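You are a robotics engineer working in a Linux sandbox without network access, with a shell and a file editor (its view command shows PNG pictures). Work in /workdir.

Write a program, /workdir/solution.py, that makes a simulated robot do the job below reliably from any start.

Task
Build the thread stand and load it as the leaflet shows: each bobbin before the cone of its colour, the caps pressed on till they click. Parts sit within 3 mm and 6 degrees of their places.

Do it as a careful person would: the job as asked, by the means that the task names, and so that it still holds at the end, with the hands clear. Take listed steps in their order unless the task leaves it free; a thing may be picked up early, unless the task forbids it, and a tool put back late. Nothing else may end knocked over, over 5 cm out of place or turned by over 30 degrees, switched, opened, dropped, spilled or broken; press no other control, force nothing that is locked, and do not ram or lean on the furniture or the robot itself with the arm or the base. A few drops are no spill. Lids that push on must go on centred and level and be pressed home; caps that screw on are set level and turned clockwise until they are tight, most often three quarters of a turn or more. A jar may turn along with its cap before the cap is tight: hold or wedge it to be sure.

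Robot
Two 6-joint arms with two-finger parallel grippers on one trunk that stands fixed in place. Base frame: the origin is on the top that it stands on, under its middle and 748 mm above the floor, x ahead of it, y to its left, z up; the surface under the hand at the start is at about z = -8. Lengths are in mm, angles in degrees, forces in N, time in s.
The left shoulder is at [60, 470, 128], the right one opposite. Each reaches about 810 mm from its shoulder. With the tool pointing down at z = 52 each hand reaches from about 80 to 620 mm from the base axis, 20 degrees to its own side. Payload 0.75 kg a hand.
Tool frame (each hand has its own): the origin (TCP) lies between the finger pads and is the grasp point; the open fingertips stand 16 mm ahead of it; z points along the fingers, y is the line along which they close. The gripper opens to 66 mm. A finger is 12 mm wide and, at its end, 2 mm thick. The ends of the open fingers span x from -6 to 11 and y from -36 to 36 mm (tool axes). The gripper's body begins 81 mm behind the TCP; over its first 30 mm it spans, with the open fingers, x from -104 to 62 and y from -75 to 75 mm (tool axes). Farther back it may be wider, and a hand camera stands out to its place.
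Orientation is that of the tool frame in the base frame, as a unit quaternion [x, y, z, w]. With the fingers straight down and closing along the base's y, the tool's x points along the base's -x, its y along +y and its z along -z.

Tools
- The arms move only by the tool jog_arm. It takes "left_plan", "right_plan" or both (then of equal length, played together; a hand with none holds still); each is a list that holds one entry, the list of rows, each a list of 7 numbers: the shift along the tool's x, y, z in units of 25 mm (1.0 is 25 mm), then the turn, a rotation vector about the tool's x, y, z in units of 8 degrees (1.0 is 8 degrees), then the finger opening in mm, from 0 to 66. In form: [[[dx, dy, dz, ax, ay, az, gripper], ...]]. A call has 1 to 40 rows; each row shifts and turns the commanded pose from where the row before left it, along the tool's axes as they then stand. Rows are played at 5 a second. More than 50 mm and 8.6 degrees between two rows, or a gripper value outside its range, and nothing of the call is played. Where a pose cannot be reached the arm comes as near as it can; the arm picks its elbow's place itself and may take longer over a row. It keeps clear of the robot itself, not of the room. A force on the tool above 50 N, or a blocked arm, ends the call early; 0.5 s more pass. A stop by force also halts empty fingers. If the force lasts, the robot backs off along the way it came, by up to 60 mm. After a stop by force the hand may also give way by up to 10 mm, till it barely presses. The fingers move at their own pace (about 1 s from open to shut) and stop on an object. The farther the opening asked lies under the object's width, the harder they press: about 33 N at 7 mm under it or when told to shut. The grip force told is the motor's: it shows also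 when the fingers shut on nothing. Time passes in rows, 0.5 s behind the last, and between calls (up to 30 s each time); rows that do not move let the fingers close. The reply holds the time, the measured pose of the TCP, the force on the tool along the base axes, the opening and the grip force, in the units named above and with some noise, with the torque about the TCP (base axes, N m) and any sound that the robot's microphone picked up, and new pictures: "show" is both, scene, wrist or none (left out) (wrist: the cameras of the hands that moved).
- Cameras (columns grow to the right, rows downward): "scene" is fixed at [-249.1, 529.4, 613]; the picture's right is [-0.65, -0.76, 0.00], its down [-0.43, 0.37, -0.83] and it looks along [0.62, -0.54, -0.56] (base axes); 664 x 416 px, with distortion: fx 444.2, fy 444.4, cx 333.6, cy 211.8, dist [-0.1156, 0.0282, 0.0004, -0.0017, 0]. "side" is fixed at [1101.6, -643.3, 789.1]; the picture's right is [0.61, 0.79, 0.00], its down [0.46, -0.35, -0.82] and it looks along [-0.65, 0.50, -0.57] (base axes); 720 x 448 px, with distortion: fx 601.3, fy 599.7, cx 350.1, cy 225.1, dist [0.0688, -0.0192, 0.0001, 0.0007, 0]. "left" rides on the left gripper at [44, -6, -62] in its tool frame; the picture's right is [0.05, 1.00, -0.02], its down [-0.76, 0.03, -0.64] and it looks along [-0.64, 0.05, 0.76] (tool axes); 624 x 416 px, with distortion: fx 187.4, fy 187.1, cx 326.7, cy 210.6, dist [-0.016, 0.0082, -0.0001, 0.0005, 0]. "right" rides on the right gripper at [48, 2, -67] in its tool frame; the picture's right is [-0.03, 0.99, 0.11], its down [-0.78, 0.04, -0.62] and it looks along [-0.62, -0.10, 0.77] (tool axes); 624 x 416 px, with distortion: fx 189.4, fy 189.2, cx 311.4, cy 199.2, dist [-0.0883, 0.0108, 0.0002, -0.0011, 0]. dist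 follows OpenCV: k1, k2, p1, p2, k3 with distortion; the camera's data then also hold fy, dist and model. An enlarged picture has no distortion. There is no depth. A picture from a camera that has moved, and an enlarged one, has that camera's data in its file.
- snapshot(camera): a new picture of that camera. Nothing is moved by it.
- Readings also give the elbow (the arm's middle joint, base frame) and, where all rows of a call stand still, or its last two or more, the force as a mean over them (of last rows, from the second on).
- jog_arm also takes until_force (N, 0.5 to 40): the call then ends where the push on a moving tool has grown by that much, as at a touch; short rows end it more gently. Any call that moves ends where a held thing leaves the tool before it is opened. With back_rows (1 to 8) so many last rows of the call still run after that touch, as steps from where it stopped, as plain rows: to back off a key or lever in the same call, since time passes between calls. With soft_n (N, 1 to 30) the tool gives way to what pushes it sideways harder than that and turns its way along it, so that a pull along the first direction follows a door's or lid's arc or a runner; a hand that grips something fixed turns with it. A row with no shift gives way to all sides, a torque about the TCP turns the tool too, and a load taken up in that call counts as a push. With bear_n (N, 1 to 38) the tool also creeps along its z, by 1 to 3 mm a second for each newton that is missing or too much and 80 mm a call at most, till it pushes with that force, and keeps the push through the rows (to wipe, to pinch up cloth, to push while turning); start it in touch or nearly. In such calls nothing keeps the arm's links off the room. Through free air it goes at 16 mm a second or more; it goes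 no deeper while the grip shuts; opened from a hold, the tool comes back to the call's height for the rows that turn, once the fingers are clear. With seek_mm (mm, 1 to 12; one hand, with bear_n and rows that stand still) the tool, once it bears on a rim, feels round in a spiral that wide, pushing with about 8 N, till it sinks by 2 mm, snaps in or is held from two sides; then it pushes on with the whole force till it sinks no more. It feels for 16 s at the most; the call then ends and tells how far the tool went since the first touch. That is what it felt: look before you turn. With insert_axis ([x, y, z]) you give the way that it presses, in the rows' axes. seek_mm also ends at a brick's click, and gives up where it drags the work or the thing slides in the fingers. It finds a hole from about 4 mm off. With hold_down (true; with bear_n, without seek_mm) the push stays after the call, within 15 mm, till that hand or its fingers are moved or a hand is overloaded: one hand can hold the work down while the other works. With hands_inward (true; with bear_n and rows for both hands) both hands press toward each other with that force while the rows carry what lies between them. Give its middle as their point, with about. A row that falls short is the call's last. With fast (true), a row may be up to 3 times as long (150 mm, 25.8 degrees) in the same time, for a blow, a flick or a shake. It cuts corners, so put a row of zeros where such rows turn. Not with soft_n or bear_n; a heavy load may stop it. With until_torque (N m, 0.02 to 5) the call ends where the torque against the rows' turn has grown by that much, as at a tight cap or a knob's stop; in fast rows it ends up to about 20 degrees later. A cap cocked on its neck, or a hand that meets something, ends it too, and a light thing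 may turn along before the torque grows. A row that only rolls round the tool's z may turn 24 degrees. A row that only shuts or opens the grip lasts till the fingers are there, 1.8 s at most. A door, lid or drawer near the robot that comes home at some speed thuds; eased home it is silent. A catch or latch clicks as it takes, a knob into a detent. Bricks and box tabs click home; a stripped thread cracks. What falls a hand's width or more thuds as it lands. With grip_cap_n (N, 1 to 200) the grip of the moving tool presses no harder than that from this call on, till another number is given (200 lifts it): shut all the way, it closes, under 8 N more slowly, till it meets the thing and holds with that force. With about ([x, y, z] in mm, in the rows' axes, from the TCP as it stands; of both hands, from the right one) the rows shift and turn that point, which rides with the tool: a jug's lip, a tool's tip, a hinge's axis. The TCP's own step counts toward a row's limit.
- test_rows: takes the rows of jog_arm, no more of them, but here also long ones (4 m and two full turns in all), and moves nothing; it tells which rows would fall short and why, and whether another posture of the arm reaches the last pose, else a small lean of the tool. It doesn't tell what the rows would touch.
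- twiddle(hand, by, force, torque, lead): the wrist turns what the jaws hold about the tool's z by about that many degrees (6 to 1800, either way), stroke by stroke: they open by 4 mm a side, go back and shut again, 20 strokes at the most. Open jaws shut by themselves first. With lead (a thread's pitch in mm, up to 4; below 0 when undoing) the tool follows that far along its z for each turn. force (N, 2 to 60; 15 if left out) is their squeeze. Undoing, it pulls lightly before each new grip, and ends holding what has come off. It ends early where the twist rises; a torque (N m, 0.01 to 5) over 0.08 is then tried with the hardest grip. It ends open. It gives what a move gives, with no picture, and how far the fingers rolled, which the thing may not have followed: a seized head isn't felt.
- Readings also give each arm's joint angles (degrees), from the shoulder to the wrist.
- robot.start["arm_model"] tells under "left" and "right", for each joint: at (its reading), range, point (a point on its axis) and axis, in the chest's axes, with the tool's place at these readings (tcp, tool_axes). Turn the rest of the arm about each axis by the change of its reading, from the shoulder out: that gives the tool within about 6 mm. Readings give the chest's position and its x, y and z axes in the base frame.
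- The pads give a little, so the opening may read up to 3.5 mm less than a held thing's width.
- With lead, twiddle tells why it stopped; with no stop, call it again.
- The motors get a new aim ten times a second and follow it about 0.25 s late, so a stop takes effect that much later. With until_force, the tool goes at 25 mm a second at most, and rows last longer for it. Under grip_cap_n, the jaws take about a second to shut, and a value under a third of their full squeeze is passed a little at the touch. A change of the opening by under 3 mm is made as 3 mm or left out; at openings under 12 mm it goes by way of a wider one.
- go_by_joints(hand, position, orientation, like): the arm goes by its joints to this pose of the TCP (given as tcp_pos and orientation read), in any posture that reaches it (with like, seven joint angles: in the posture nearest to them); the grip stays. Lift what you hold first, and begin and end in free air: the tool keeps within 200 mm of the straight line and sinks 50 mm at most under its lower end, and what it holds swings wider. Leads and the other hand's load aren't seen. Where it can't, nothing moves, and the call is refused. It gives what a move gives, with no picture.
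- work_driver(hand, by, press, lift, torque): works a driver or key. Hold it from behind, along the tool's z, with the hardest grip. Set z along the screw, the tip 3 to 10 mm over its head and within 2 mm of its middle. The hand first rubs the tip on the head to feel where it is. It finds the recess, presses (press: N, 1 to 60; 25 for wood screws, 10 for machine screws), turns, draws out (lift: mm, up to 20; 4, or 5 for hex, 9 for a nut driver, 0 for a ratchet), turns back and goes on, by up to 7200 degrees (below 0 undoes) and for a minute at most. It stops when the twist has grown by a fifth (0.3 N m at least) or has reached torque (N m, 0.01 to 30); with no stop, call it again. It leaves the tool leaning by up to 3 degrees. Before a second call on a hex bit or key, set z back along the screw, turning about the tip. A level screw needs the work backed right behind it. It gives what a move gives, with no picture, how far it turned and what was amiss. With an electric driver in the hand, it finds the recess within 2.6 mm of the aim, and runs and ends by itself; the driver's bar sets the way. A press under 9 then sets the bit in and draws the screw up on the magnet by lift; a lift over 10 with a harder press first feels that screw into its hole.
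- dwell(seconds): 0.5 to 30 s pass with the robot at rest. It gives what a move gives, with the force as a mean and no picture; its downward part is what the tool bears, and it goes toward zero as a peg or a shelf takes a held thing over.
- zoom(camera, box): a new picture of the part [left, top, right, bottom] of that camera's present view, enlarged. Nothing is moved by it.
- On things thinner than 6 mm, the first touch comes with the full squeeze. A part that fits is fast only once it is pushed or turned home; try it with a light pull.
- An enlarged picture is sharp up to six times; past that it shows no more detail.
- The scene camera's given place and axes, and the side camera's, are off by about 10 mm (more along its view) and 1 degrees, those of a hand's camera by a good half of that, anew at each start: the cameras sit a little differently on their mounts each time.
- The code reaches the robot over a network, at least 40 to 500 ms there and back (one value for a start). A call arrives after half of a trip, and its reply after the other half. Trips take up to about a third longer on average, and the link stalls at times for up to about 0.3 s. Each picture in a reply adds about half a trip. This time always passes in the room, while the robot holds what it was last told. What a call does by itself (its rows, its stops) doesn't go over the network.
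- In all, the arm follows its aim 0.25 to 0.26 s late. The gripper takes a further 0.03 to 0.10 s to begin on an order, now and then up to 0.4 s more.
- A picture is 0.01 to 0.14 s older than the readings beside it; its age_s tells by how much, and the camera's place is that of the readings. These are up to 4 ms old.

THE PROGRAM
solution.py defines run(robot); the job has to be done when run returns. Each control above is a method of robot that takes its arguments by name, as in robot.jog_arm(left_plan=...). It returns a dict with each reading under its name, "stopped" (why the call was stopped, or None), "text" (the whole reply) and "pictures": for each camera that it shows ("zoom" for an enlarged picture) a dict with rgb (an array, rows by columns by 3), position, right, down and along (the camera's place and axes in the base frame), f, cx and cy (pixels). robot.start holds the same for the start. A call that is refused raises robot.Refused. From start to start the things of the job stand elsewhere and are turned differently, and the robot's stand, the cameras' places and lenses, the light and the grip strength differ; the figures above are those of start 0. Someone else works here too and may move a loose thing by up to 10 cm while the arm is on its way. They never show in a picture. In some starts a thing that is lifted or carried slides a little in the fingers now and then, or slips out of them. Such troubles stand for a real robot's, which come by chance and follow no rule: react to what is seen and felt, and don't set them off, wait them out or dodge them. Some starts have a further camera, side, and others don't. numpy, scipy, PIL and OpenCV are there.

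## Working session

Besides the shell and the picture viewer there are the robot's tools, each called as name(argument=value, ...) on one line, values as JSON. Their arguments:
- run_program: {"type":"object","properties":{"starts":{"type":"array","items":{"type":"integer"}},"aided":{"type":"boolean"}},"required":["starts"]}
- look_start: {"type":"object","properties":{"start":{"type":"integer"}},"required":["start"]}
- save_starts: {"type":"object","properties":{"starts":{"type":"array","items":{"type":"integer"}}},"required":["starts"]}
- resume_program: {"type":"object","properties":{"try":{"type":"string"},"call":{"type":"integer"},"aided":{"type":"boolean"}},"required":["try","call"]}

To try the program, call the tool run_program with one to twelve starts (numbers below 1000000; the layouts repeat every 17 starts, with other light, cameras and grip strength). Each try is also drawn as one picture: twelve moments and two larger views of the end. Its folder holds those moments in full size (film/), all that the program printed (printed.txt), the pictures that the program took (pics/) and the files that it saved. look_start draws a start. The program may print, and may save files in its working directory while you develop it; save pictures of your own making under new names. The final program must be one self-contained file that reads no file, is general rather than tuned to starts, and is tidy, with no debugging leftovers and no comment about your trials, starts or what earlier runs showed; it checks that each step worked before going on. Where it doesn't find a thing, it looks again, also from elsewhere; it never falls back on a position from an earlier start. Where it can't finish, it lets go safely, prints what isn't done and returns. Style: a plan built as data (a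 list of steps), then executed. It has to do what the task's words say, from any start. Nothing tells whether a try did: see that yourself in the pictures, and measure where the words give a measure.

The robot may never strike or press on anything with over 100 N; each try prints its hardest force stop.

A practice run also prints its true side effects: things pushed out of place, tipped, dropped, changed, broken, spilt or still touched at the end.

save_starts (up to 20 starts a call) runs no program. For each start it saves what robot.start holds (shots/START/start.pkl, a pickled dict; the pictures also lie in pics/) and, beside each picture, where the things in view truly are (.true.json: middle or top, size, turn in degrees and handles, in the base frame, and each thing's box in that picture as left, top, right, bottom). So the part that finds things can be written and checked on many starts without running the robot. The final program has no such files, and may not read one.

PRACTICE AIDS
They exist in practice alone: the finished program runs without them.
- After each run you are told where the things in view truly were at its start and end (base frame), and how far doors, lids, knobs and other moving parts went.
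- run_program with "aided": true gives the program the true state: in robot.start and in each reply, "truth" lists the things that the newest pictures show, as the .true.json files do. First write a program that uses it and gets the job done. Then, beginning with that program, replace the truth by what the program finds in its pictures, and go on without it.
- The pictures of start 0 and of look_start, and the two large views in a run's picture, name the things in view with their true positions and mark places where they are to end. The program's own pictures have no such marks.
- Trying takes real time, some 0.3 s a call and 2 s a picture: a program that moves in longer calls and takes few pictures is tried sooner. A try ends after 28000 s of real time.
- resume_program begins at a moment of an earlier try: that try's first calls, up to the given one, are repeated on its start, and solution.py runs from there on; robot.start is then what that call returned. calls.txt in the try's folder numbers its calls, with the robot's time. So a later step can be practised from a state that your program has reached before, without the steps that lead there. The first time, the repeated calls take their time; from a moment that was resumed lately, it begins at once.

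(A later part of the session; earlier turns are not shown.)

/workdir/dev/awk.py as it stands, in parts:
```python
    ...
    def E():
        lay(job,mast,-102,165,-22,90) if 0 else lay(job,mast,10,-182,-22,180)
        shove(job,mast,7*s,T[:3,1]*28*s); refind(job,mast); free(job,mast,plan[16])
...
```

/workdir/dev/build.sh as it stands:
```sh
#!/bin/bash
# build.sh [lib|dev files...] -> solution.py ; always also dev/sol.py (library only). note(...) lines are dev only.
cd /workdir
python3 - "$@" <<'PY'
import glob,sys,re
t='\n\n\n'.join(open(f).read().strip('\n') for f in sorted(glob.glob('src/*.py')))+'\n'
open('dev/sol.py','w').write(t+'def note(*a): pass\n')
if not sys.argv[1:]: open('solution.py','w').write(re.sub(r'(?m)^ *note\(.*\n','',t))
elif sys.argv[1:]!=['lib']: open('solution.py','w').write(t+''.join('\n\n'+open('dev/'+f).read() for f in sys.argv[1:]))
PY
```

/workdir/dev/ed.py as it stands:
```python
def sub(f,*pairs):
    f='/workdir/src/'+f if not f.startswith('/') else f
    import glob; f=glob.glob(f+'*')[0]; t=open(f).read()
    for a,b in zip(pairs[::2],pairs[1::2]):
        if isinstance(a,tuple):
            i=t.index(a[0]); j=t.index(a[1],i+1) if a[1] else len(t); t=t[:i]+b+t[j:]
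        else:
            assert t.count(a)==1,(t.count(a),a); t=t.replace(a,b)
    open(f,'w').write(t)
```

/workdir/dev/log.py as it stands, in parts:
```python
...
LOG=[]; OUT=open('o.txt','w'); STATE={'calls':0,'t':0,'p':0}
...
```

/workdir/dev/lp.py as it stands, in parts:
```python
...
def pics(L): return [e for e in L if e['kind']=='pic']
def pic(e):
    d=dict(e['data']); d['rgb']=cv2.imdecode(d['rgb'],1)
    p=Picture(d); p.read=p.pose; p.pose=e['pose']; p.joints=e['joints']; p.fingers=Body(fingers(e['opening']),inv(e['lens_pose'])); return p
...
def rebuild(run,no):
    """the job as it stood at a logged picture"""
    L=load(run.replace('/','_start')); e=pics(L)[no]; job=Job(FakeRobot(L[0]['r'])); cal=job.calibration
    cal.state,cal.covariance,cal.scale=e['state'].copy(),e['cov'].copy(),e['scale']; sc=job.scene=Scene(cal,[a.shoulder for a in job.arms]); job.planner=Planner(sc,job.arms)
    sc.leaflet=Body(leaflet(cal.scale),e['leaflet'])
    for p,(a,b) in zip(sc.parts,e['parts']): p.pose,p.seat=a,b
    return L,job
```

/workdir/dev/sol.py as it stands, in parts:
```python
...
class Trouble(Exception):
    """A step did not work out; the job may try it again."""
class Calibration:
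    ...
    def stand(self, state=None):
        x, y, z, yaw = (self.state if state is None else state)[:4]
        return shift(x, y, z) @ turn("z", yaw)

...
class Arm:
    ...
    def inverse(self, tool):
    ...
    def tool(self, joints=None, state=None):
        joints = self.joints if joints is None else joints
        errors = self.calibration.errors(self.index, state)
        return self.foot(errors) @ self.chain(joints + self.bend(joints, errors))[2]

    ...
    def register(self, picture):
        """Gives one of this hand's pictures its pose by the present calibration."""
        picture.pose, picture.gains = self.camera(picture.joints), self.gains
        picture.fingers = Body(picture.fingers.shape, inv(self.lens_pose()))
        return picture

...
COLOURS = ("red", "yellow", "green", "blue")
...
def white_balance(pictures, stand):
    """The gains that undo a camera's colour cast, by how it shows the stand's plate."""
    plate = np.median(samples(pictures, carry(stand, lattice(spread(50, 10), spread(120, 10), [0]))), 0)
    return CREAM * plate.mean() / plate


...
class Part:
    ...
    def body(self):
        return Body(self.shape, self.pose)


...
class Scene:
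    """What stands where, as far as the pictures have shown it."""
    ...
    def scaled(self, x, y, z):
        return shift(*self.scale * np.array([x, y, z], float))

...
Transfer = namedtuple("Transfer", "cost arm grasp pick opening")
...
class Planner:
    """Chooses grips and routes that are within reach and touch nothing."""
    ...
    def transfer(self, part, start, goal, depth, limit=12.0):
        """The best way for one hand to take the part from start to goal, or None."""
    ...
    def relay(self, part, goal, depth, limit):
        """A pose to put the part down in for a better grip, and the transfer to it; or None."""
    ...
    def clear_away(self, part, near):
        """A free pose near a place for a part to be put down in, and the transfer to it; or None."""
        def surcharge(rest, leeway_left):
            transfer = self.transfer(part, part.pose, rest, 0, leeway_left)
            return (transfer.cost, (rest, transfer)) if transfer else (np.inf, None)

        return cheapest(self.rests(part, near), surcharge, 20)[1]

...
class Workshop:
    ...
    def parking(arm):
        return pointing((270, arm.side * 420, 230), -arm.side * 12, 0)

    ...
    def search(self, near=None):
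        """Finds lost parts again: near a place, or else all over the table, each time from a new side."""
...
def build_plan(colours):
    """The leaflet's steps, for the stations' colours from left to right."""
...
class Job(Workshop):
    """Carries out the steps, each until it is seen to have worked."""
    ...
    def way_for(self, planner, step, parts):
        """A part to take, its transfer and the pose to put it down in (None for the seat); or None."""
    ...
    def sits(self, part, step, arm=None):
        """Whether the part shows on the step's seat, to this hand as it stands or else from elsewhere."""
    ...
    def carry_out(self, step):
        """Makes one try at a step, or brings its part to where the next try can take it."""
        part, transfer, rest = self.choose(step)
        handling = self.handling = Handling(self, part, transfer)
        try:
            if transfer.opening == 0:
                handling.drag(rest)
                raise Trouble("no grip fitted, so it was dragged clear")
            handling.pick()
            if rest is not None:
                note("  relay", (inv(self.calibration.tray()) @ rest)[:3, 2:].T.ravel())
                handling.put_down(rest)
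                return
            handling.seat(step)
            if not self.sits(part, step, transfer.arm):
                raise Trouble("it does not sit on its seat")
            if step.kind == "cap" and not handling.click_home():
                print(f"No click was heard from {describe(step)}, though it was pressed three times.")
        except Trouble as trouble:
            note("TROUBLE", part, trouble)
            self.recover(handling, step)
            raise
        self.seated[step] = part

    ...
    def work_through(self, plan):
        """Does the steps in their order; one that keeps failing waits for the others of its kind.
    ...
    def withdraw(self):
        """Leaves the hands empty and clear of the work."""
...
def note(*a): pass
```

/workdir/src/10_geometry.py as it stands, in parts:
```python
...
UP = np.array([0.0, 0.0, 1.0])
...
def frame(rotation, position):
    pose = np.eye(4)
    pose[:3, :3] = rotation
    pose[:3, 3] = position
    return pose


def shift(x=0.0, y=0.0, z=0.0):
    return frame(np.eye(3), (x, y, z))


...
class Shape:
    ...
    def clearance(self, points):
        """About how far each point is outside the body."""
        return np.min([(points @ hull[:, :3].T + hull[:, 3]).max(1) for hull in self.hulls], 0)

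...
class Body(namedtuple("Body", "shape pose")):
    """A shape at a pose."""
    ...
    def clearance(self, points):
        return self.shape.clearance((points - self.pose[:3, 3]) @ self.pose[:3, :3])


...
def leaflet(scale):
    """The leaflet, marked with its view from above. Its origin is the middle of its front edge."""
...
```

run_program(starts=[221,205,210,216,219,223], aided=true)

```text
start 221: the program ran to its end; ended at 500 s after 172 calls; force stops 0; side effects: none; picture: runs/035_start221/film.png
truly, at the start (base frame, mm): thread stand base middle [318.0, -11.0, 40.0], turned -85.0 degrees; spool pin middle [274.0, 351.0, 50.0], turned -146.0 degrees; red thread cone middle [414.0, -211.0, 29.0], turned -85.0 degrees; red bobbin middle [262.0, -237.0, 3.0], turned -89.0 degrees; spool pin middle [403.0, 360.0, 50.0], turned -78.0 degrees; yellow thread cone middle [337.0, -218.0, 29.0], turned -85.0 degrees; yellow bobbin middle [287.0, -331.0, 3.0], turned -159.0 degrees; spool pin middle [313.0, 197.0, 47.0], turned 168.0 degrees; green thread cone middle [561.0, -265.0, 24.0], turned -138.0 degrees; green bobbin middle [212.0, -229.0, 3.0], turned -146.0 degrees; spool pin middle [376.0, 203.0, 47.0], turned -118.0 degrees; blue thread cone middle [427.0, -265.0, 29.0], turned -179.0 degrees; blue bobbin middle [417.0, -317.0, 3.0], turned 43.0 degrees; mast rod middle [334.0, 322.0, 48.0], turned -160.0 degrees; thread guide bar middle [198.0, -22.0, 4.0], turned -85.0 degrees; spool cap middle [160.0, 242.0, 7.0], turned 16.0 degrees
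truly, at the end (base frame, mm): thread stand base middle [319.0, -11.0, 40.0], turned -85.0 degrees; spool pin middle [274.0, 351.0, 50.0], turned -146.0 degrees; red thread cone middle [414.0, -211.0, 29.0], turned -85.0 degrees; red bobbin middle [262.0, -237.0, 3.0], turned -89.0 degrees; spool pin middle [403.0, 360.0, 50.0], turned -78.0 degrees; yellow thread cone middle [337.0, -218.0, 29.0], turned -85.0 degrees; yellow bobbin middle [287.0, -331.0, 3.0], turned -159.0 degrees; spool pin middle [313.0, 197.0, 47.0], turned 168.0 degrees; green thread cone middle [561.0, -265.0, 24.0], turned -138.0 degrees; green bobbin middle [212.0, -229.0, 3.0], turned -146.0 degrees; spool pin middle [376.0, 203.0, 47.0], turned -118.0 degrees; blue thread cone middle [427.0, -265.0, 29.0], turned -179.0 degrees; blue bobbin middle [417.0, -317.0, 3.0], turned 43.0 degrees; mast rod middle [334.0, 322.0, 48.0], turned -160.0 degrees; thread guide bar middle [202.0, -20.0, 4.0], turned -82.0 degrees; spool cap middle [160.0, 242.0, 7.0], turned 16.0 degrees

start 205: the program ran to its end; ended at 802 s after 268 calls; force stops 0; side effects: none; picture: runs/035_start205/film.png
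truly, at the start (base frame, mm): thread stand base middle [334.0, 4.0, 47.0], turned -84.0 degrees; spool pin middle [396.0, 380.0, 57.0], turned -102.0 degrees; red thread cone middle [431.0, -203.0, 36.0], turned 10.0 degrees; red bobbin middle [290.0, -400.0, 4.0], turned 60.0 degrees; spool pin middle [270.0, 351.0, 52.0], turned 154.0 degrees; yellow thread cone middle [357.0, -205.0, 36.0], turned -84.0 degrees; yellow bobbin middle [306.0, -342.0, 10.0], turned -148.0 degrees; spool pin middle [325.0, 215.0, 54.0], turned -80.0 degrees; green thread cone middle [396.0, -306.0, 36.0], turned 176.0 degrees; green bobbin middle [450.0, -252.0, 10.0], turned 109.0 degrees; spool pin middle [389.0, 222.0, 54.0], turned -143.0 degrees; blue thread cone middle [235.0, -321.0, 36.0], turned 111.0 degrees; blue bobbin middle [282.0, -286.0, 10.0], turned -70.0 degrees; mast rod middle [344.0, 342.0, 55.0], turned -39.0 degrees; thread guide bar middle [212.0, -9.0, 11.0], turned -84.0 degrees; spool cap middle [261.0, 216.0, 13.0], turned 55.0 degrees
truly, at the end (base frame, mm): thread stand base middle [334.0, 4.0, 47.0], turned -84.0 degrees; spool pin middle [396.0, 380.0, 57.0], turned -102.0 degrees; red thread cone middle [431.0, -204.0, 36.0], turned 10.0 degrees; red bobbin middle [290.0, -400.0, 4.0], turned 60.0 degrees; spool pin middle [270.0, 351.0, 52.0], turned 154.0 degrees; yellow thread cone middle [357.0, -205.0, 36.0], turned -84.0 degrees; yellow bobbin middle [306.0, -342.0, 10.0], turned -148.0 degrees; spool pin middle [245.0, 289.0, 15.0], turned -132.0 degrees; green thread cone middle [396.0, -306.0, 36.0], turned 176.0 degrees; green bobbin middle [450.0, -252.0, 10.0], turned 109.0 degrees; spool pin middle [389.0, 222.0, 54.0], turned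 -143.0 degrees; blue thread cone middle [235.0, -321.0, 36.0], turned 111.0 degrees; blue bobbin middle [282.0, -286.0, 10.0], turned -70.0 degrees; mast rod middle [344.0, 342.0, 55.0], turned -39.0 degrees; thread guide bar middle [214.0, -11.0, 11.0], turned -78.0 degrees; spool cap middle [286.0, 212.0, 17.0], turned -178.0 degrees

start 210: the program ran to its end; ended at 495 s after 153 calls; force stops 0; side effects: none; picture: runs/035_start210/film.png
truly, at the start (base frame, mm): thread stand base middle [337.0, 4.0, 46.0], turned -100.0 degrees; spool pin middle [398.0, 266.0, 52.0], turned -23.0 degrees; red thread cone middle [187.0, -162.0, 35.0], turned 129.0 degrees; red bobbin middle [280.0, -261.0, 9.0], turned 38.0 degrees; spool pin middle [458.0, 399.0, 45.0], turned -88.0 degrees; yellow thread cone middle [312.0, -187.0, 35.0], turned -146.0 degrees; yellow bobbin middle [574.0, -273.0, 3.0], turned -19.0 degrees; spool pin middle [387.0, 205.0, 52.0], turned -17.0 degrees; green thread cone middle [483.0, -286.0, 29.0], turned -34.0 degrees; green bobbin middle [325.0, -340.0, 9.0], turned 69.0 degrees; spool pin middle [448.0, 194.0, 52.0], turned -68.0 degrees; blue thread cone middle [372.0, -194.0, 35.0], turned 26.0 degrees; blue bobbin middle [193.0, -314.0, 9.0], turned -28.0 degrees; mast rod middle [439.0, 319.0, 53.0], turned -103.0 degrees; thread guide bar middle [218.0, 25.0, 10.0], turned -100.0 degrees; spool cap middle [360.0, 322.0, 13.0], turned 69.0 degrees
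truly, at the end (base frame, mm): thread stand base middle [337.0, 4.0, 46.0], turned -100.0 degrees; spool pin middle [398.0, 266.0, 52.0], turned -23.0 degrees; red thread cone middle [187.0, -162.0, 35.0], turned 129.0 degrees; red bobbin middle [280.0, -261.0, 9.0], turned 38.0 degrees; spool pin middle [458.0, 399.0, 45.0], turned -88.0 degrees; yellow thread cone middle [312.0, -187.0, 35.0], turned -146.0 degrees; yellow bobbin middle [574.0, -273.0, 3.0], turned -19.0 degrees; spool pin middle [387.0, 205.0, 52.0], turned -17.0 degrees; green thread cone middle [483.0, -286.0, 29.0], turned -34.0 degrees; green bobbin middle [325.0, -340.0, 9.0], turned 69.0 degrees; spool pin middle [448.0, 194.0, 52.0], turned -68.0 degrees; blue thread cone middle [372.0, -194.0, 35.0], turned 26.0 degrees; blue bobbin middle [193.0, -314.0, 9.0], turned -28.0 degrees; mast rod middle [439.0, 319.0, 53.0], turned -103.0 degrees; thread guide bar middle [228.0, 28.0, 10.0], turned -110.0 degrees; spool cap middle [360.0, 322.0, 13.0], turned 69.0 degrees

start 216: the program ran to its end; ended at 949 s after 323 calls; force stops 0; side effects: none; picture: runs/035_start216/film.png
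truly, at the start (base frame, mm): thread stand base middle [296.0, -3.0, 43.0], turned -90.0 degrees; spool pin middle [304.0, 380.0, 42.0], turned -76.0 degrees; red thread cone middle [372.0, -210.0, 32.0], turned -90.0 degrees; red bobbin middle [511.0, -239.0, 0.0], turned 96.0 degrees; spool pin middle [499.0, 311.0, 6.0], turned -75.0 degrees; yellow thread cone middle [295.0, -210.0, 32.0], turned -90.0 degrees; yellow bobbin middle [155.0, -173.0, 6.0], turned -45.0 degrees; spool pin middle [311.0, 204.0, 49.0], turned 178.0 degrees; green thread cone middle [483.0, -294.0, 26.0], turned 177.0 degrees; green bobbin middle [210.0, -229.0, 6.0], turned -118.0 degrees; spool pin middle [373.0, 204.0, 49.0], turned 101.0 degrees; blue thread cone middle [349.0, -276.0, 32.0], turned 158.0 degrees; blue bobbin middle [346.0, -346.0, 6.0], turned 83.0 degrees; mast rod middle [343.0, 326.0, 50.0], turned 108.0 degrees; thread guide bar middle [175.0, -3.0, 7.0], turned -90.0 degrees; spool cap middle [239.0, 239.0, 9.0], turned -121.0 degrees
truly, at the end (base frame, mm): thread stand base middle [298.0, -3.0, 43.0], turned -90.0 degrees; spool pin middle [304.0, 380.0, 42.0], turned -76.0 degrees; red thread cone middle [372.0, -210.0, 32.0], turned -90.0 degrees; red bobbin middle [511.0, -239.0, 0.0], turned 96.0 degrees; spool pin middle [499.0, 311.0, 6.0], turned -75.0 degrees; yellow thread cone middle [295.0, -210.0, 32.0], turned -90.0 degrees; yellow bobbin middle [155.0, -173.0, 6.0], turned -45.0 degrees; spool pin middle [220.0, 191.0, 11.0], turned 38.0 degrees; green thread cone middle [483.0, -294.0, 26.0], turned 177.0 degrees; green bobbin middle [210.0, -229.0, 6.0], turned -118.0 degrees; spool pin middle [373.0, 204.0, 49.0], turned 101.0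 degrees; blue thread cone middle [349.0, -276.0, 32.0], turned 158.0 degrees; blue bobbin middle [346.0, -346.0, 6.0], turned 83.0 degrees; mast rod middle [343.0, 326.0, 50.0], turned 108.0 degrees; thread guide bar middle [196.0, 28.0, 7.0], turned -100.0 degrees; spool cap middle [241.0, 245.0, 9.0], turned 33.0 degrees

start 219: the program ran to its end; ended at 608 s after 210 calls; force stops 0; side effects: none; picture: runs/035_start219/film.png
truly, at the start (base frame, mm): thread stand base middle [373.0, 96.0, 47.0], turned -87.0 degrees; spool pin middle [208.0, 416.0, 52.0], turned -82.0 degrees; red thread cone middle [460.0, -106.0, 37.0], turned -87.0 degrees; red bobbin middle [465.0, -165.0, 11.0], turned 26.0 degrees; spool pin middle [466.0, 485.0, 46.0], turned -92.0 degrees; yellow thread cone middle [383.0, -111.0, 37.0], turned -87.0 degrees; yellow bobbin middle [293.0, -99.0, 11.0], turned -37.0 degrees; spool pin middle [375.0, 304.0, 54.0], turned 6.0 degrees; green thread cone middle [382.0, -179.0, 37.0], turned 61.0 degrees; green bobbin middle [368.0, -244.0, 11.0], turned 42.0 degrees; spool pin middle [437.0, 307.0, 54.0], turned -136.0 degrees; blue thread cone middle [294.0, -242.0, 37.0], turned 141.0 degrees; blue bobbin middle [405.0, -289.0, 5.0], turned 100.0 degrees; mast rod middle [400.0, 427.0, 55.0], turned 90.0 degrees; thread guide bar middle [252.0, 89.0, 12.0], turned -87.0 degrees; spool cap middle [322.0, 484.0, 8.0], turned 33.0 degrees
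truly, at the end (base frame, mm): thread stand base middle [375.0, 96.0, 47.0], turned -87.0 degrees; spool pin middle [208.0, 416.0, 52.0], turned -82.0 degrees; red thread cone middle [460.0, -106.0, 37.0], turned -87.0 degrees; red bobbin middle [465.0, -165.0, 11.0], turned 26.0 degrees; spool pin middle [466.0, 485.0, 46.0], turned -92.0 degrees; yellow thread cone middle [383.0, -111.0, 37.0], turned -87.0 degrees; yellow bobbin middle [293.0, -99.0, 11.0], turned -37.0 degrees; spool pin middle [375.0, 304.0, 54.0], turned 6.0 degrees; green thread cone middle [382.0, -179.0, 37.0], turned 61.0 degrees; green bobbin middle [368.0, -244.0, 11.0], turned 42.0 degrees; spool pin middle [437.0, 307.0, 54.0], turned -136.0 degrees; blue thread cone middle [294.0, -242.0, 37.0], turned 141.0 degrees; blue bobbin middle [405.0, -289.0, 5.0], turned 100.0 degrees; mast rod middle [400.0, 427.0, 55.0], turned 90.0 degrees; thread guide bar middle [234.0, 141.0, 14.0], turned -81.0 degrees; spool cap middle [322.0, 484.0, 8.0], turned 33.0 degrees

start 223: the program ran to its end; ended at 412 s after 140 calls; force stops 0; side effects: none; picture: runs/035_start223/film.png
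truly, at the start (base frame, mm): thread stand base middle [367.0, 9.0, 41.0], turned -89.0 degrees; spool pin middle [360.0, 392.0, 41.0], turned 114.0 degrees; red thread cone middle [442.0, -190.0, 31.0], turned -89.0 degrees; red bobbin middle [246.0, -309.0, 6.0], turned 58.0 degrees; spool pin middle [476.0, 377.0, 41.0], turned -175.0 degrees; yellow thread cone middle [368.0, -191.0, 31.0], turned -89.0 degrees; yellow bobbin middle [362.0, -260.0, 6.0], turned 171.0 degrees; spool pin middle [378.0, 209.0, 48.0], turned -46.0 degrees; green thread cone middle [440.0, -299.0, 31.0], turned 120.0 degrees; green bobbin middle [276.0, -203.0, 6.0], turned -80.0 degrees; spool pin middle [438.0, 209.0, 48.0], turned -126.0 degrees; blue thread cone middle [569.0, -255.0, 26.0], turned 41.0 degrees; blue bobbin middle [283.0, -327.0, 6.0], turned 7.0 degrees; mast rod middle [407.0, 327.0, 49.0], turned 127.0 degrees; thread guide bar middle [250.0, 8.0, 7.0], turned -89.0 degrees; spool cap middle [309.0, 324.0, 9.0], turned -4.0 degrees
truly, at the end (base frame, mm): thread stand base middle [367.0, 9.0, 41.0], turned -89.0 degrees; spool pin middle [360.0, 392.0, 41.0], turned 114.0 degrees; red thread cone middle [442.0, -190.0, 31.0], turned -89.0 degrees; red bobbin middle [246.0, -309.0, 6.0], turned 58.0 degrees; spool pin middle [476.0, 377.0, 41.0], turned -175.0 degrees; yellow thread cone middle [368.0, -191.0, 31.0], turned -89.0 degrees; yellow bobbin middle [362.0, -260.0, 6.0], turned 171.0 degrees; spool pin middle [378.0, 209.0, 48.0], turned -46.0 degrees; green thread cone middle [440.0, -299.0, 31.0], turned 120.0 degrees; green bobbin middle [276.0, -203.0, 6.0], turned -80.0 degrees; spool pin middle [438.0, 209.0, 48.0], turned -126.0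 degrees; blue thread cone middle [569.0, -255.0, 26.0], turned 41.0 degrees; blue bobbin middle [283.0, -327.0, 6.0], turned 7.0 degrees; mast rod middle [407.0, 327.0, 49.0], turned 127.0 degrees; thread guide bar middle [252.0, 34.0, 7.0], turned -84.0 degrees; spool cap middle [309.0, 324.0, 9.0], turned -4.0 degrees
```

```bash
cd /workdir && for d in runs/035_*; do echo "== $d"; grep -E "SCENARIO|NOW|CHOICE|FREE|STUCK|ABORT|\] T |!!" $d/o.txt | sed -E 's/^\[[0-9]+ (p[0-9]+)\] +/\1 /; s/([0-9])\.[0-9]([] ])/\1\2/g; s/no grip fitted, so it was dragged clear/drag/; s/(teal|grey|steel|red|green|blue|yellow) //' | tr '\n' ';' | sed -E 's/p[0-9]+ SCENARIO/\n/g; s/p[0-9]+ (CHOICE|FREE|T )/\1/g'; echo; done
```

```text
== runs/035_start205

 A;p24 NOW bar [-73 -1 -13 10 149];CHOICE bar 0.00 0 True;T drag;p29 NOW bar [-116 -1 -14 10 -153];CHOICE bar 0.30 38 False;FREE bar 1;
 B;p34 NOW bar [-127 -5 -14 10 16];CHOICE bar 1.10 38 False;FREE bar 0;p39 NOW bar [-118 -4 -14 10 26];CHOICE bar 1.85 38 False;FREE bar 0;p44 NOW bar [-121 -2 -14 10 16];CHOICE bar 2.82 38 False;FREE bar 0;CHOICE bar 2.82 38 False;FREE bar 0;
 C;p52 NOW cap [-26 211 -8 -0 91];CHOICE pin 1.31 32 True;p54 NOW cap [-26 211 -8 -0 91];CHOICE pin 0.06 32 True;p56 NOW cap [-26 211 -8 -0 91];CHOICE pin 0.01 32 True;p58 NOW cap [-26 211 -8 -0 91];CHOICE pin 0.74 32 True;p60 NOW cap [-26 211 -8 -0 91];CHOICE pin 0.98 32 True;p62 NOW cap [-26 211 -8 -0 91];p62 STUCK cap;
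 D;p62 ABORT Trouble('cannot lay') ;
 E;p62 ABORT Trouble('cannot lay') ;
== runs/035_start210

 A;p33 NOW bar [-72 -2 -13 10 168];CHOICE bar 0.04 0 True;T drag;p38 NOW bar [-110 -1 -13 10 -158];CHOICE bar 0.28 38 False;FREE bar 1;
 B;p43 NOW bar [-113 -0 -13 10 -23];CHOICE bar 1.14 38 False;FREE bar 0;p48 NOW bar [-112 3 -13 10 164];CHOICE bar 1.91 38 False;FREE bar 0;p53 NOW bar [-111 3 -13 10 163];CHOICE bar 3.06 38 False;FREE bar 0;CHOICE bar 3.06 38 False;FREE bar 0;
 C;p53 ABORT Trouble('place taken') ;
 D;p53 ABORT Trouble('place taken') ;
 E;p53 ABORT Trouble('place taken') ;
== runs/035_start216

 A;p29 NOW bar [-73 2 -13 10 -170];CHOICE bar 0.01 0 True;T it is not where it was seen;p34 NOW bar [-73 2 -13 10 -11];CHOICE bar 0.01 0 True;T drag;p39 NOW bar [-112 1 -14 10 36];CHOICE bar 0.14 38 False;FREE bar 2;
 B;p45 NOW bar [-127 -21 -14 10 -108];CHOICE bar 0.20 38 False;FREE bar 0;p51 NOW bar [-114 1 -13 10 -82];CHOICE bar 1.17 38 False;FREE bar 0;p52 ABORT Trouble('it is not where it was seen') ;
 C;p59 NOW cap None;T it is not found;p81 NOW cap None;T it is not found;p99 NOW cap [-25 238 -8 0 86];CHOICE pin 1.17 32 True;p101 NOW cap [-25 238 -8 0 86];CHOICE cap 0.00 0 True;T drag;p107 NOW cap [-31 264 -13 -10 -24];CHOICE cap 1.82 46 True;p110 NOW cap [-57 250 -12 -10 0];p110 STUCK cap;
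 D;p110 ABORT Trouble('place taken') ;
 E;p110 ABORT Trouble('cannot lay') ;
== runs/035_start219

 A;p24 NOW bar [-73 66 -14 10 174];CHOICE cap 0.09 46 True;p28 NOW bar [-73 66 -14 10 174];CHOICE bar 0.00 0 True;T drag;p33 NOW bar [-109 65 -14 10 174];CHOICE bar 0.15 38 False;FREE bar 2;
 B;p34 !! ['the left wrist leant on something, up to 17 N'];p34 !! ['the left wrist leant on something, up to 17 N'];p34 !! ['the left wrist leant on something, up to 16 N'];p38 NOW bar [-138 52 -14 10 137];CHOICE bar 0.64 28 False;FREE bar 0;p39 !! ['the left wrist leant on something, up to 25 N'];p39 !! ['the left wrist leant on something, up to 25 N'];p39 !! ['the left wrist leant on something, up to 25 N'];p43 NOW bar [-113 -4 -14 10 14];CHOICE bar 0.18 38 False;FREE bar 0;p44 !! ['the left wrist leant on something, up to 21 N'];p44 !! ['the left wrist leant on something, up to 21 N'];p44 !! ['the left wrist leant on something, up to 18 N'];p48 NOW bar [-135 52 -14 10 28];CHOICE bar 1.10 38 False;FREE bar 0;CHOICE bar 1.10 38 False;FREE bar 0;
 C;p56 NOW cap [-24 302 -8 0 -86];CHOICE cap 0.00 0 True;T drag;p62 NOW cap [-39 319 -8 9 -29];CHOICE cap 0.05 46 False;FREE cap 1;
 D;p62 ABORT Trouble('cannot lay') ;
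 E;p62 ABORT Trouble('cannot lay') ;
== runs/035_start221

 A;p25 NOW bar [-73 -3 -13 10 -177];CHOICE bar 0.00 0 True;T drag;p30 NOW bar [-112 -3 -13 10 -21];CHOICE bar 0.27 38 False;FREE bar 1;
 B;p35 NOW bar [-113 1 -13 10 16];CHOICE bar 1.09 38 False;FREE bar 0;p40 NOW bar [-116 -0 -14 10 16];CHOICE bar 1.95 38 False;FREE bar 0;p45 NOW bar [-117 0 -14 10 13];CHOICE bar 2.78 38 False;FREE bar 0;CHOICE bar 2.78 38 False;FREE bar 0;
 C;p52 NOW cap [-32 230 -9 0 92];CHOICE cap 10.70 31 False;FREE cap 0;
 D;p52 ABORT Trouble('cannot lay') ;
 E;p52 ABORT Trouble('cannot lay') ;
== runs/035_start223

 A;p27 NOW bar [-70 -1 -13 10 178];CHOICE bar 0.01 0 True;T drag;p32 NOW bar [-90 -3 -13 10 21];CHOICE bar 1.52 28 False;FREE bar 1;
 B;p37 NOW bar [-110 1 -13 10 -19];CHOICE bar 0.77 38 False;FREE bar 0;p42 NOW bar [-120 19 -13 10 31];CHOICE bar 0.78 38 False;FREE bar 0;p47 NOW bar [-114 25 -13 10 13];CHOICE bar 1.38 38 False;FREE bar 0;CHOICE bar 1.38 38 False;FREE bar 0;
 C;p47 ABORT Trouble('cannot lay') ;
 D;p47 ABORT Trouble('place taken') ;
 E;p47 ABORT Trouble('cannot lay') ;
```

```bash
cd /workdir/dev && python3 - <<'E'
from ed import sub
sub('60',
('    def choose(self, step):','    def sits('),
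'''    def make_room(self, planner, part):
        """Like way_for, a way to a roomier place: for the part, or else for a neighbour that hems it in."""
        middle = self.calibration.stand()[:3, 3]
        if way := planner.clear_away(part, middle):
            return way
        gaps = {other: part.body.clearance(other.body.corners).min() for other in self.scene.parts
                if other is not part and other.seat is None and other.pose is not None}
        near = [other for other in sorted(gaps, key=gaps.get) if gaps[other] < 35]
        with self.scene.without(near):
            hemmed_in = near and planner.clear_away(part, middle)
        ways = (planner.clear_away(other, 2 * other.body.middle - part.body.middle) for other in near if hemmed_in)
        return next(filter(None, ways), None)

    def choose(self, step):
        """The next thing to do for a step: the first of these ways that there is."""
        parts = [part for part in self.scene.parts if (part.kind, part.colour) == (step.kind, step.colour)
                 and part.seat is None and part.pose is not None]
        if not parts:
            self.search()
            raise Trouble("it is not found")

        def ways():
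            for planner in (self.planner, Planner(self.scene, self.arms, bearable=4.0)):
                yield self.way_for(planner, step, parts)
                yield from (self.make_room(planner, part) for part in parts)
            yield from map(self.planner.drag_away, parts)

        if way := next(filter(None, ways()), None):
            return way
        raise Trouble("no hand can bring it")

''',
'''        """A part to take, its transfer and the pose to put it down in (None for the seat); or None."""''',
'''        """The best way for one of the parts to the step's seat, or to a rest on the way there; or None."""''',
'''best, limit = (part, transfer, None), transfer.cost''','''best, limit = Way(part, transfer, None), transfer.cost''',
'''            relay = planner.relay(part, seat, step.depth, limit - 0.5 if best else 20)
            if relay:
                return part, relay[1], relay[0]
''','''            if relay := planner.relay(part, seat, step.depth, limit - 0.5 if best else 20):
                return relay
''',
'"""Like way_for, a way to a roomier place: for the part, or else for a neighbour that hems it in."""','"""A way to a roomier place for the part, or else for a neighbour that hems it in; or None."""',
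'"""The next thing to do for a step: the first of these ways that there is."""','"""The way to take next for a step; grazing grips and dragging come last."""')
sub('50',
'''Transfer = namedtuple("Transfer", "cost arm grasp pick opening")
''','''Transfer = namedtuple("Transfer", "cost arm grasp pick opening")     # at an opening of 0 the part is dragged
Way = namedtuple("Way", "part transfer rest")       # rest is the pose to leave the part in; None for its seat
''',
'''"""A pose to put the part down in for a better grip, and the transfer to it; or None."""''','''"""A way to a rest from which the part can be gripped better for its goal; or None."""''',
'''return (transfer.cost + later, (rest, transfer)) if''','''return (transfer.cost + later, Way(part, transfer, rest)) if''',
'''"""A free pose near a place for a part to be put down in, and the transfer to it; or None."""''','''"""A way for the part to a free rest near a place; or None."""''',
'''return (transfer.cost, (rest, transfer)) if''','''return (transfer.cost, Way(part, transfer, rest)) if''',
'''"""A roomier pose for a part that no grip fits, and the transfer with shut fingers on its top; or None."""''','''"""A way to drag the part to more room, with shut fingers on its top; or None."""''',
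'''return best and (shift(*move) @ part.pose, Transfer(cost, *best))''','''return best and Way(part, Transfer(cost, *best), shift(*move) @ part.pose)''')
sub('40',
'''    @staticmethod
    def best_views(''','''    @contextlib.contextmanager
    def without(self, parts):
        """Leaves these parts out of the scene for a while."""
        everything, self.parts = self.parts, [part for part in self.parts if part not in parts]
        yield
        self.parts = everything

    @staticmethod
    def best_views(''')
E
./build.sh lib; cat > mkres.py <<'E'
# mkres.py run picno [lost kind colour] -> res.py : goes on with the job from a logged state
from lp import *
import base64,zlib
run,no=sys.argv[1],int(sys.argv[2]); L,job=rebuild(run,no); E=pics(L); e=E[no]; st=dict(L[0]['r']); st.pop('truth',None)
st['pictures']={k:dict(v,rgb=v['rgb']*0) for k,v in st['pictures'].items() if k in('left','right')}
gains={a.name:white_balance([a.register(pic(x)) for x in E if x['tag']=='calibrate' and x['hand']==a.name],job.calibration.stand()) for a in job.arms}
mv={a.name:[m for m in L if m['kind']=='move' and m['hand']==a.name and m['call']<=e['call']][-1] for a in job.arms}
D=dict(start=st,e={k:e[k] for k in('state','cov','scale','leaflet','parts')},gains=gains,mv=mv,lost=tuple(sys.argv[3:5]))
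open('res.py','w').write('import base64,zlib\nD=pickle.loads(zlib.decompress(base64.b64decode(%r)))\n'%base64.b64encode(zlib.compress(pickle.dumps(D)))+'''
def _run(robot):
    now=robot.dwell(seconds=0.5); robot.start=D['start']; LOG[0]['r']=D['start']; job=Job(robot); cal=job.calibration; e=D['e']
    cal.state,cal.covariance,cal.scale=e['state'],e['cov'],e['scale']; sc=job.scene=Scene(cal,[a.shoulder for a in job.arms]); job.planner=Planner(sc,job.arms)
    sc.leaflet=Body(leaflet(cal.scale),e['leaflet']); plan=build_plan(COLOURS)
    for p,(a,b) in zip(sc.parts,e['parts']): p.pose,p.seat=a,b
    for a in job.arms:
        n=a.name; a.aim=frame(Rotation.from_quat(now[n+'_orientation']).as_matrix(),now[n+'_tcp_pos']); a.joints=a.inverse(a.aim); a.adrift=now; a.opening=now[n+'_width']; a.gains=D['gains'][n]; a.lead=D['mv'][n]['lead']
    job.busy=max(job.arms,key=lambda a:norm((a.tool()-job.parking(a))[:3,3]))
    job.seated={t:p for t in plan for p in sc.parts if p.kind==t.kind and p.seat is not None and np.allclose(p.seat,sc.scaled(*t.seat))}
    for p in sc.parts:
        if (p.kind,p.colour)==D['lost']: near,p.pose=p.body.middle,None; job.search(near)
    try: job.work_through([t for t in plan if t.kind==D['lost'][0]])
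    except Trouble as t: note('GIVE UP',t)
    job.withdraw()
''')
E
grep -E "pick .* cone" ../runs/034_start221/o.txt; grep -E "p31[3-9]\]" ../runs/034_start216/o.txt | grep -v inspect | cut -c1-110; export OMP_NUM_THREADS=1 OPENBLAS_NUM_THREADS=1; timeout 400 python3 mc2.py 30 217 8 $(grep -E " (ca|co|pi|bo|ma):" /tmp/mc2_0.txt | cut -d' ' -f1 | head -6); grep -E " (ca|co|pi|bo|ma):" /tmp/mc2_0.txt | head -6
```

```text
[323 p69] pick red cone right 0.45 0.92 [-0.1 -1.2 1.0] tilt 25.00 True
[361 p75] pick yellow cone right 0.00 0.16 [-5.7 0.2 -2.8] tilt 15.00 True
[375 p82] pick yellow cone right 0.00 0.91 [-0.4 -0.1 0.7] tilt 15.00 True
[417 p88] pick green cone right 0.00 0.91 [-0.5 -0.5 0.9] tilt 15.00 True
[454 p94] pick blue cone right 0.00 0.92 [0.3 -0.6 0.5] tilt 15.00 True
[1212 p313] pick teal bar right 1.06 0.91 [-0.1 0.0 -0.0] tilt 15.00 True
[1213 p313]       off [0.3 -1.1 -1.4]
[1214 p313]       off [-0.2 -0.3 0.6]
[1215 p313]   at [1.0 1.4 0.6]
[1218 p313] DROP 6 [-0.5 6.6 100.9]
[1219 p313] TROUBLE teal bar test drop
[1227 p316] search 3 ['teal bar']
[1227 p316]   maybe bar 0.94
[1229 p317]    closer bar 0.70
[1231 p318]    closer bar 0.81
[1231 p318] refuted bar 0.81 ['steel', 'grey'] [-158.9 2.5 -11.4] -0.14
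[1231 p318]   maybe bar 0.93
[1233 p319]    closer bar 0.73
8 cap [-126  394  -18] ax-1.0/134 l145/1.4> r-135/2.4> r45/1.7 50s
22 cap [ 18 324   7] ax0.0/-59 l95/7.8> l85/4.7 20s
217 cap [-23 275  -9] ax0.0/-102 l-90/0.0D> l55/2.0 41s
409 bobbin [  27 -285  -12] ax0.0/20 co:r15/0.0> r95/0.3> r-45/2.3 50s
417 bobbin [  30 -289  -12] ax0.0/33 co:r15/0.0> r85/0.1> r-45/2.3 43s
1112 bobbin [  28 -213  -12] ax0.0/-178 co:r15/0.0> r75/1.0> r-45/2.5 61s
1114 bobbin [  24 -220  -16] ax1.0/0 co:r15/0.0> r15/0.1 65s
1614 cap [ 56 333   6] ax0.0/-25 ma:l65/1.3> l55/2.6 25s
22 cap [ 18 324   7] ax0.0/-59 ma:l65/1.3> l45/1.2 13s
409 bobbin [  27 -285  -12] ax0.0/20 co:r15/0.0> r95/0.3> r-45/2.3 31s
417 bobbin [  30 -289  -12] ax0.0/33 co:r15/0.0> r85/0.1> r-45/2.3 25s
1112 bobbin [  28 -213  -12] ax0.0/-178 co:r15/0.0> r75/1.0> r-45/2.5 27s
1114 bobbin [  24 -220  -16] ax1.0/0 co:r15/0.0> r15/0.1 35s
1614 cap [ 56 333   6] ax0.0/-25 ma:l65/1.3> l55/2.6 11s
```

```bash
cd /workdir/dev && sed -i 's/def without(self, parts)/def ignoring(self, parts)/' ../src/40_scene.py && sed -i 's/self.scene.without(near)/self.scene.ignoring(near)/' ../src/60_job.py && ./build.sh lib && python3 mkres.py 034/221 88 cone green && ./build.sh log.py res.py && cd .. && python3 -c "import solution" && ls -la solution.py
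```

```text
-rw-r--r-- 1 agent agent 144012 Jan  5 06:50 solution.py
```

resume_program(try="033_start221", call=393, aided=true)

```text
start 221: the program ran to its end; ended at 951 s after 114 calls; force stops 0; side effects: none; picture: runs/036_start221/film.png
truly, at the start (base frame, mm): thread stand base middle [318.0, -11.0, 40.0], turned -85.0 degrees; spool pin middle [274.0, 351.0, 50.0], turned -146.0 degrees; red thread cone middle [414.0, -211.0, 29.0], turned -85.0 degrees; red bobbin middle [262.0, -237.0, 3.0], turned -89.0 degrees; spool pin middle [403.0, 360.0, 50.0], turned -78.0 degrees; yellow thread cone middle [337.0, -218.0, 29.0], turned -85.0 degrees; yellow bobbin middle [287.0, -331.0, 3.0], turned -159.0 degrees; spool pin middle [313.0, 197.0, 47.0], turned 168.0 degrees; green thread cone middle [561.0, -265.0, 24.0], turned -138.0 degrees; green bobbin middle [212.0, -229.0, 3.0], turned -146.0 degrees; spool pin middle [376.0, 203.0, 47.0], turned -118.0 degrees; blue thread cone middle [427.0, -265.0, 29.0], turned -179.0 degrees; blue bobbin middle [417.0, -317.0, 3.0], turned 43.0 degrees; mast rod middle [334.0, 322.0, 48.0], turned -160.0 degrees; thread guide bar middle [198.0, -22.0, 4.0], turned -85.0 degrees; spool cap middle [160.0, 242.0, 7.0], turned 16.0 degrees
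truly, at the end (base frame, mm): thread stand base middle [319.0, -10.0, 40.0], turned -85.0 degrees; spool pin middle [321.0, 24.0, 52.0], turned -166.0 degrees; red thread cone middle [316.0, 92.0, 54.0], turned -105.0 degrees; red bobbin middle [265.0, 87.0, 24.0], turned -90.0 degrees; spool pin middle [315.0, 92.0, 52.0], turned -121.0 degrees; yellow thread cone middle [321.0, 24.0, 54.0], turned -67.0 degrees; yellow bobbin middle [271.0, 20.0, 24.0], turned -136.0 degrees; spool pin middle [328.0, -43.0, 52.0], turned 148.0 degrees; green thread cone middle [328.0, -42.0, 54.0], turned 84.0 degrees; green bobbin middle [277.0, -47.0, 24.0], turned -136.0 degrees; spool pin middle [334.0, -110.0, 52.0], turned -149.0 degrees; blue thread cone middle [334.0, -109.0, 54.0], turned -163.0 degrees; blue bobbin middle [284.0, -115.0, 24.0], turned 74.0 degrees; mast rod middle [334.0, 322.0, 48.0], turned -160.0 degrees; thread guide bar middle [198.0, -22.0, 4.0], turned -85.0 degrees; spool cap middle [160.0, 242.0, 7.0], turned 16.0 degrees
```

```bash
cd /workdir; d=$(ls -d runs/* | tail -1); echo $d; grep -vE "inspect|  off |push|poise" $d/o.txt | cut -c1-130 | head -70
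```

```text
runs/036_start221
[8 p2] search 3 ['green cone']
[8 p2]   maybe cone 1.03
[10 p3]    closer cone 0.85
[10 p3] found green cone 0.85 [207.6 -248.2 -6.8] -0.01
[12 p4] pick green cone right 1.32 0.80 [1.0 0.3 -0.5] tilt 115.00 False
[15 p4]   at [-0.8 -1.3 -0.1]
[17 p4]   relay [0.6 -0.8 -0.1 -97.5 -187.9 -1.1]
[20 p5]   load 0.94 144 [2.4 -0.8 -0.0 -1.2 -1.9 -0.0]
[29 p6]   free [0.0 -3.0 1.0] 0.59
[33 p7]   free [0.0 0.0 1.0] 0.51
[37 p8] pick green cone right 1.91 0.89 [-0.3 -2.2 2.6] tilt 55.00 True
[40 p8]   at [0.0 -0.3 -0.5]
[46 p10]   load 0.94 145 [-1.0 -0.2 0.0 -0.0 1.1 0.0]
[46 p10]   target 0.96 0 [0.0 0.6 0.2] stand True [-1.0 0.8 0.0]
[56 p10]   peck [-0.6 -0.8 -5.7] -1.70 2.61
[65 p11]   load 0.93 144 [-0.0 -0.1 -0.3 0.1 0.2 0.0]
[65 p11]   miss [0.7 1.0 0.3] 0.55
[65 p11]    press 10 5.30 [0.7 1.0 0.3]
[67 p11]   home [0.8 1.0 0.3] False
[69 p12]   free [0.0 0.0 0.0] 0.57
[72 p13]   sits green cone None 0.85 [1.3 1.5 0.6 -0.0 -0.3 -0.0]
[75 p14] pick blue cone right 0.00 0.93 [0.1 -0.6 0.5] tilt 15.00 True
[78 p14]   at [0.2 0.6 1.7]
[83 p16]   load 0.89 162 [-0.5 0.3 2.2 0.4 0.9 -0.0]
[83 p16]   target 1.00 0 [0.2 -0.1 0.2] stand True [0.3 -0.0 0.1]
[89 p16]   peck [-0.9 -0.4 -6.7] -1.30 1.96
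[99 p17]   load 0.92 142 [-0.4 -0.2 -0.3 -0.1 0.7 -0.0]
[99 p17]   miss [-0.5 -0.2 0.6] 1.61
[99 p17]    press 10 9.30 [-0.5 -0.2 0.6]
[101 p17]   home [1.3 1.3 0.6] False
[103 p18]   free [0.0 0.0 0.0] 0.54
[106 p19]   sits blue cone None 0.91 [1.7 0.7 0.5 -1.0 0.7 0.0]
[108 p20] find stand 0.99 [0.4 -0.3 0.1 0.1 0.0 0.0]
[114 p21] end cpu 28 t 951 mem 169
```

```bash
cd /workdir/dev; sed -n '1217,1224p' ../runs/034_start216/calls.txt; python3 mkres.py 034/216 313 bar teal && ./build.sh log.py res.py && cd .. && python3 -c "import solution"
```

```text
1217 2712.2 s jog_arm
1218 2714.3 s jog_arm
1219 2715.9 s jog_arm
1220 2717.5 s jog_arm
1221 2719.7 s jog_arm
1222 2722.8 s jog_arm
1223 2722.9 s zoom
1224 2725.4 s jog_arm
```

resume_program(try="034_start216", call=1221, aided=true)

```text
start 216: the program ran to its end; ended at 3210 s after 202 calls; force stops 0; side effects: none; picture: runs/037_start216/film.png
truly, at the start (base frame, mm): thread stand base middle [296.0, -3.0, 43.0], turned -90.0 degrees; spool pin middle [304.0, 380.0, 42.0], turned -76.0 degrees; red thread cone middle [372.0, -210.0, 32.0], turned -90.0 degrees; red bobbin middle [511.0, -239.0, 0.0], turned 96.0 degrees; spool pin middle [499.0, 311.0, 6.0], turned -75.0 degrees; yellow thread cone middle [295.0, -210.0, 32.0], turned -90.0 degrees; yellow bobbin middle [155.0, -173.0, 6.0], turned -45.0 degrees; spool pin middle [311.0, 204.0, 49.0], turned 178.0 degrees; green thread cone middle [483.0, -294.0, 26.0], turned 177.0 degrees; green bobbin middle [210.0, -229.0, 6.0], turned -118.0 degrees; spool pin middle [373.0, 204.0, 49.0], turned 101.0 degrees; blue thread cone middle [349.0, -276.0, 32.0], turned 158.0 degrees; blue bobbin middle [346.0, -346.0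, 6.0], turned 83.0 degrees; mast rod middle [343.0, 326.0, 50.0], turned 108.0 degrees; thread guide bar middle [175.0, -3.0, 7.0], turned -90.0 degrees; spool cap middle [239.0, 239.0, 9.0], turned -121.0 degrees
truly, at the end (base frame, mm): thread stand base middle [298.0, -6.0, 43.0], turned -90.0 degrees; spool pin middle [304.0, -107.0, 55.0], turned -124.0 degrees; red thread cone middle [304.0, 96.0, 57.0], turned 19.0 degrees; red bobbin middle [253.0, 96.0, 27.0], turned 98.0 degrees; spool pin middle [303.0, 27.0, 55.0], turned -156.0 degrees; yellow thread cone middle [304.0, 28.0, 57.0], turned 2.0 degrees; yellow bobbin middle [254.0, 28.0, 27.0], turned -46.0 degrees; spool pin middle [304.0, -40.0, 55.0], turned 98.0 degrees; green thread cone middle [304.0, -39.0, 57.0], turned -147.0 degrees; green bobbin middle [254.0, -39.0, 27.0], turned -119.0 degrees; spool pin middle [303.0, 95.0, 55.0], turned -98.0 degrees; blue thread cone middle [305.0, -107.0, 57.0], turned 170.0 degrees; blue bobbin middle [253.0, -107.0, 27.0], turned 71.0 degrees; mast rod middle [347.0, -6.0, 115.0], turned 66.0 degrees; thread guide bar middle [160.0, 16.0, 9.0], turned -88.0 degrees; spool cap middle [304.0, -107.0, 99.0], turned -69.0 degrees
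```

```bash
cd /workdir; d=$(ls -d runs/* | tail -1); echo $d; grep -vE "inspect|  off |push|poise|find stand" $d/o.txt | cut -c1-130 | head -80
```

```text
runs/037_start216
[8 p2] search 3 ['teal bar']
[8 p2]   maybe bar 1.14
[10 p3]    closer bar 0.71
[12 p4]    closer bar 0.80
[12 p4] refuted bar 0.80 ['steel', 'grey'] [-158.4 4.9 -11.7] -0.11
[12 p4]   maybe bar 1.02
[14 p5]    closer bar 0.69
[16 p6]    closer bar 0.94
[16 p6] found teal bar 0.94 [-131.1 8.1 -12.0] 0.05
[18 p7] pick teal bar right 0.01 0.65 [-0.6 -3.0 0.5] tilt 87.18 False
[18 p7] TROUBLE teal bar it is not where it was seen
[26 p10] search 3 ['teal bar']
[26 p10]   maybe bar 1.11
[28 p11]    closer bar 0.82
[28 p11] refuted bar 0.82 ['steel', 'grey'] [-157.8 -2.7 -12.2] 0.00
[28 p11]   maybe bar 1.05
[30 p12]    closer bar 0.69
[32 p13]    closer bar 0.95
[32 p13] found teal bar 0.95 [-131.5 7.9 -12.3] 0.06
[32 p13] PRINT Trying again, the teal bar: it is not where it was seen
[38 p16] pick teal bar right 0.01 0.74 [-0.5 0.2 -0.1] tilt 86.82 False
[41 p16]   at [0.7 0.5 -0.2]
[42 p16] TROUBLE teal bar no grip fitted, so it was dragged clear
[50 p19] search 3 ['teal bar']
[50 p19]   maybe bar 1.16
[52 p20]    closer bar 0.91
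[52 p20] found teal bar 0.91 [-97.4 1.5 -16.6] 0.30
[52 p20] PRINT Trying again, the teal bar: no grip fitted, so it was dragged clear
[58 p23] pick teal bar right 0.01 0.91 [-1.3 4.0 -1.3] tilt 72.70 True
[61 p23]   at [-0.4 -0.9 -0.6]
[62 p23] TROUBLE teal bar no grip fitted, so it was dragged clear
[70 p26] search 3 ['teal bar']
[70 p26]   maybe bar 0.73
[72 p27]    closer bar 0.61
[74 p28]    closer bar 0.88
[74 p28] found teal bar 0.88 [-129.8 2.2 -13.1] 0.06
[74 p28] PRINT Trying again, the teal bar: no grip fitted, so it was dragged clear
[80 p31] pick teal bar right 0.01 0.75 [-0.8 -7.6 0.3] tilt 86.61 False
[83 p31]   at [0.1 0.6 0.5]
[84 p31] TROUBLE teal bar no grip fitted, so it was dragged clear
[92 p34] search 3 ['teal bar']
[92 p34]   maybe bar 1.00
[94 p35]    closer bar 0.94
[94 p35] found teal bar 0.94 [-95.9 10.8 -16.9] 0.30
[94 p35] PRINT Trying again, the teal bar: no grip fitted, so it was dragged clear
[100 p38] pick teal bar right 0.01 0.93 [-1.2 5.1 -0.9] tilt 72.63 True
[103 p38]   at [-0.7 -0.3 -0.7]
[104 p38] TROUBLE teal bar no grip fitted, so it was dragged clear
[112 p41] search 3 ['teal bar']
[112 p41]   maybe bar 1.02
[114 p42]    closer bar 0.84
[114 p42] found teal bar 0.84 [-143.9 13.1 -12.8] 0.00
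[114 p42] PRINT Trying again, the teal bar: no grip fitted, so it was dragged clear
[120 p45] pick teal bar right 0.01 0.83 [0.0 -6.0 -0.4] tilt 89.80 True
[123 p45]   at [-0.1 0.2 -0.8]
[124 p45] TROUBLE teal bar no grip fitted, so it was dragged clear
[132 p48] search 3 ['teal bar']
[132 p48]   maybe bar 1.15
[134 p49]    closer bar 0.94
[134 p49] found teal bar 0.94 [-95.8 19.3 -16.9] 0.31
[134 p49] PRINT Trying again, the teal bar: no grip fitted, so it was dragged clear
[140 p52] pick teal bar right 0.01 0.93 [-1.9 -6.9 -1.5] tilt 71.86 True
[143 p52]   at [-0.5 -0.5 -0.6]
[144 p52] TROUBLE teal bar no grip fitted, so it was dragged clear
[152 p55] search 3 ['teal bar']
[152 p55]   maybe bar 1.05
[154 p56]    closer bar 0.84
[154 p56] found teal bar 0.84 [-144.3 16.1 -13.2] 0.00
[154 p56] PRINT Trying again, the teal bar: no grip fitted, so it was dragged clear
[160 p59] pick teal bar right 0.01 0.84 [0.1 -4.0 -0.3] tilt 89.90 True
[163 p59]   at [-0.1 0.3 -0.3]
[164 p59] TROUBLE teal bar no grip fitted, so it was dragged clear
[172 p62] search 3 ['teal bar']
[172 p62]   maybe bar 1.14
[174 p63]    closer bar 0.94
[174 p63] found teal bar 0.94 [-97.9 22.8 -16.8] 0.30
[174 p63] PRINT Trying again, the teal bar: no grip fitted, so it was dragged clear
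[180 p66] pick teal bar right 0.01 0.92 [-1.1 5.2 -1.0] tilt 72.54 True
[183 p66]   at [0.1 -0.4 -0.6]
[184 p66] TROUBLE teal bar no grip fitted, so it was dragged clear
```

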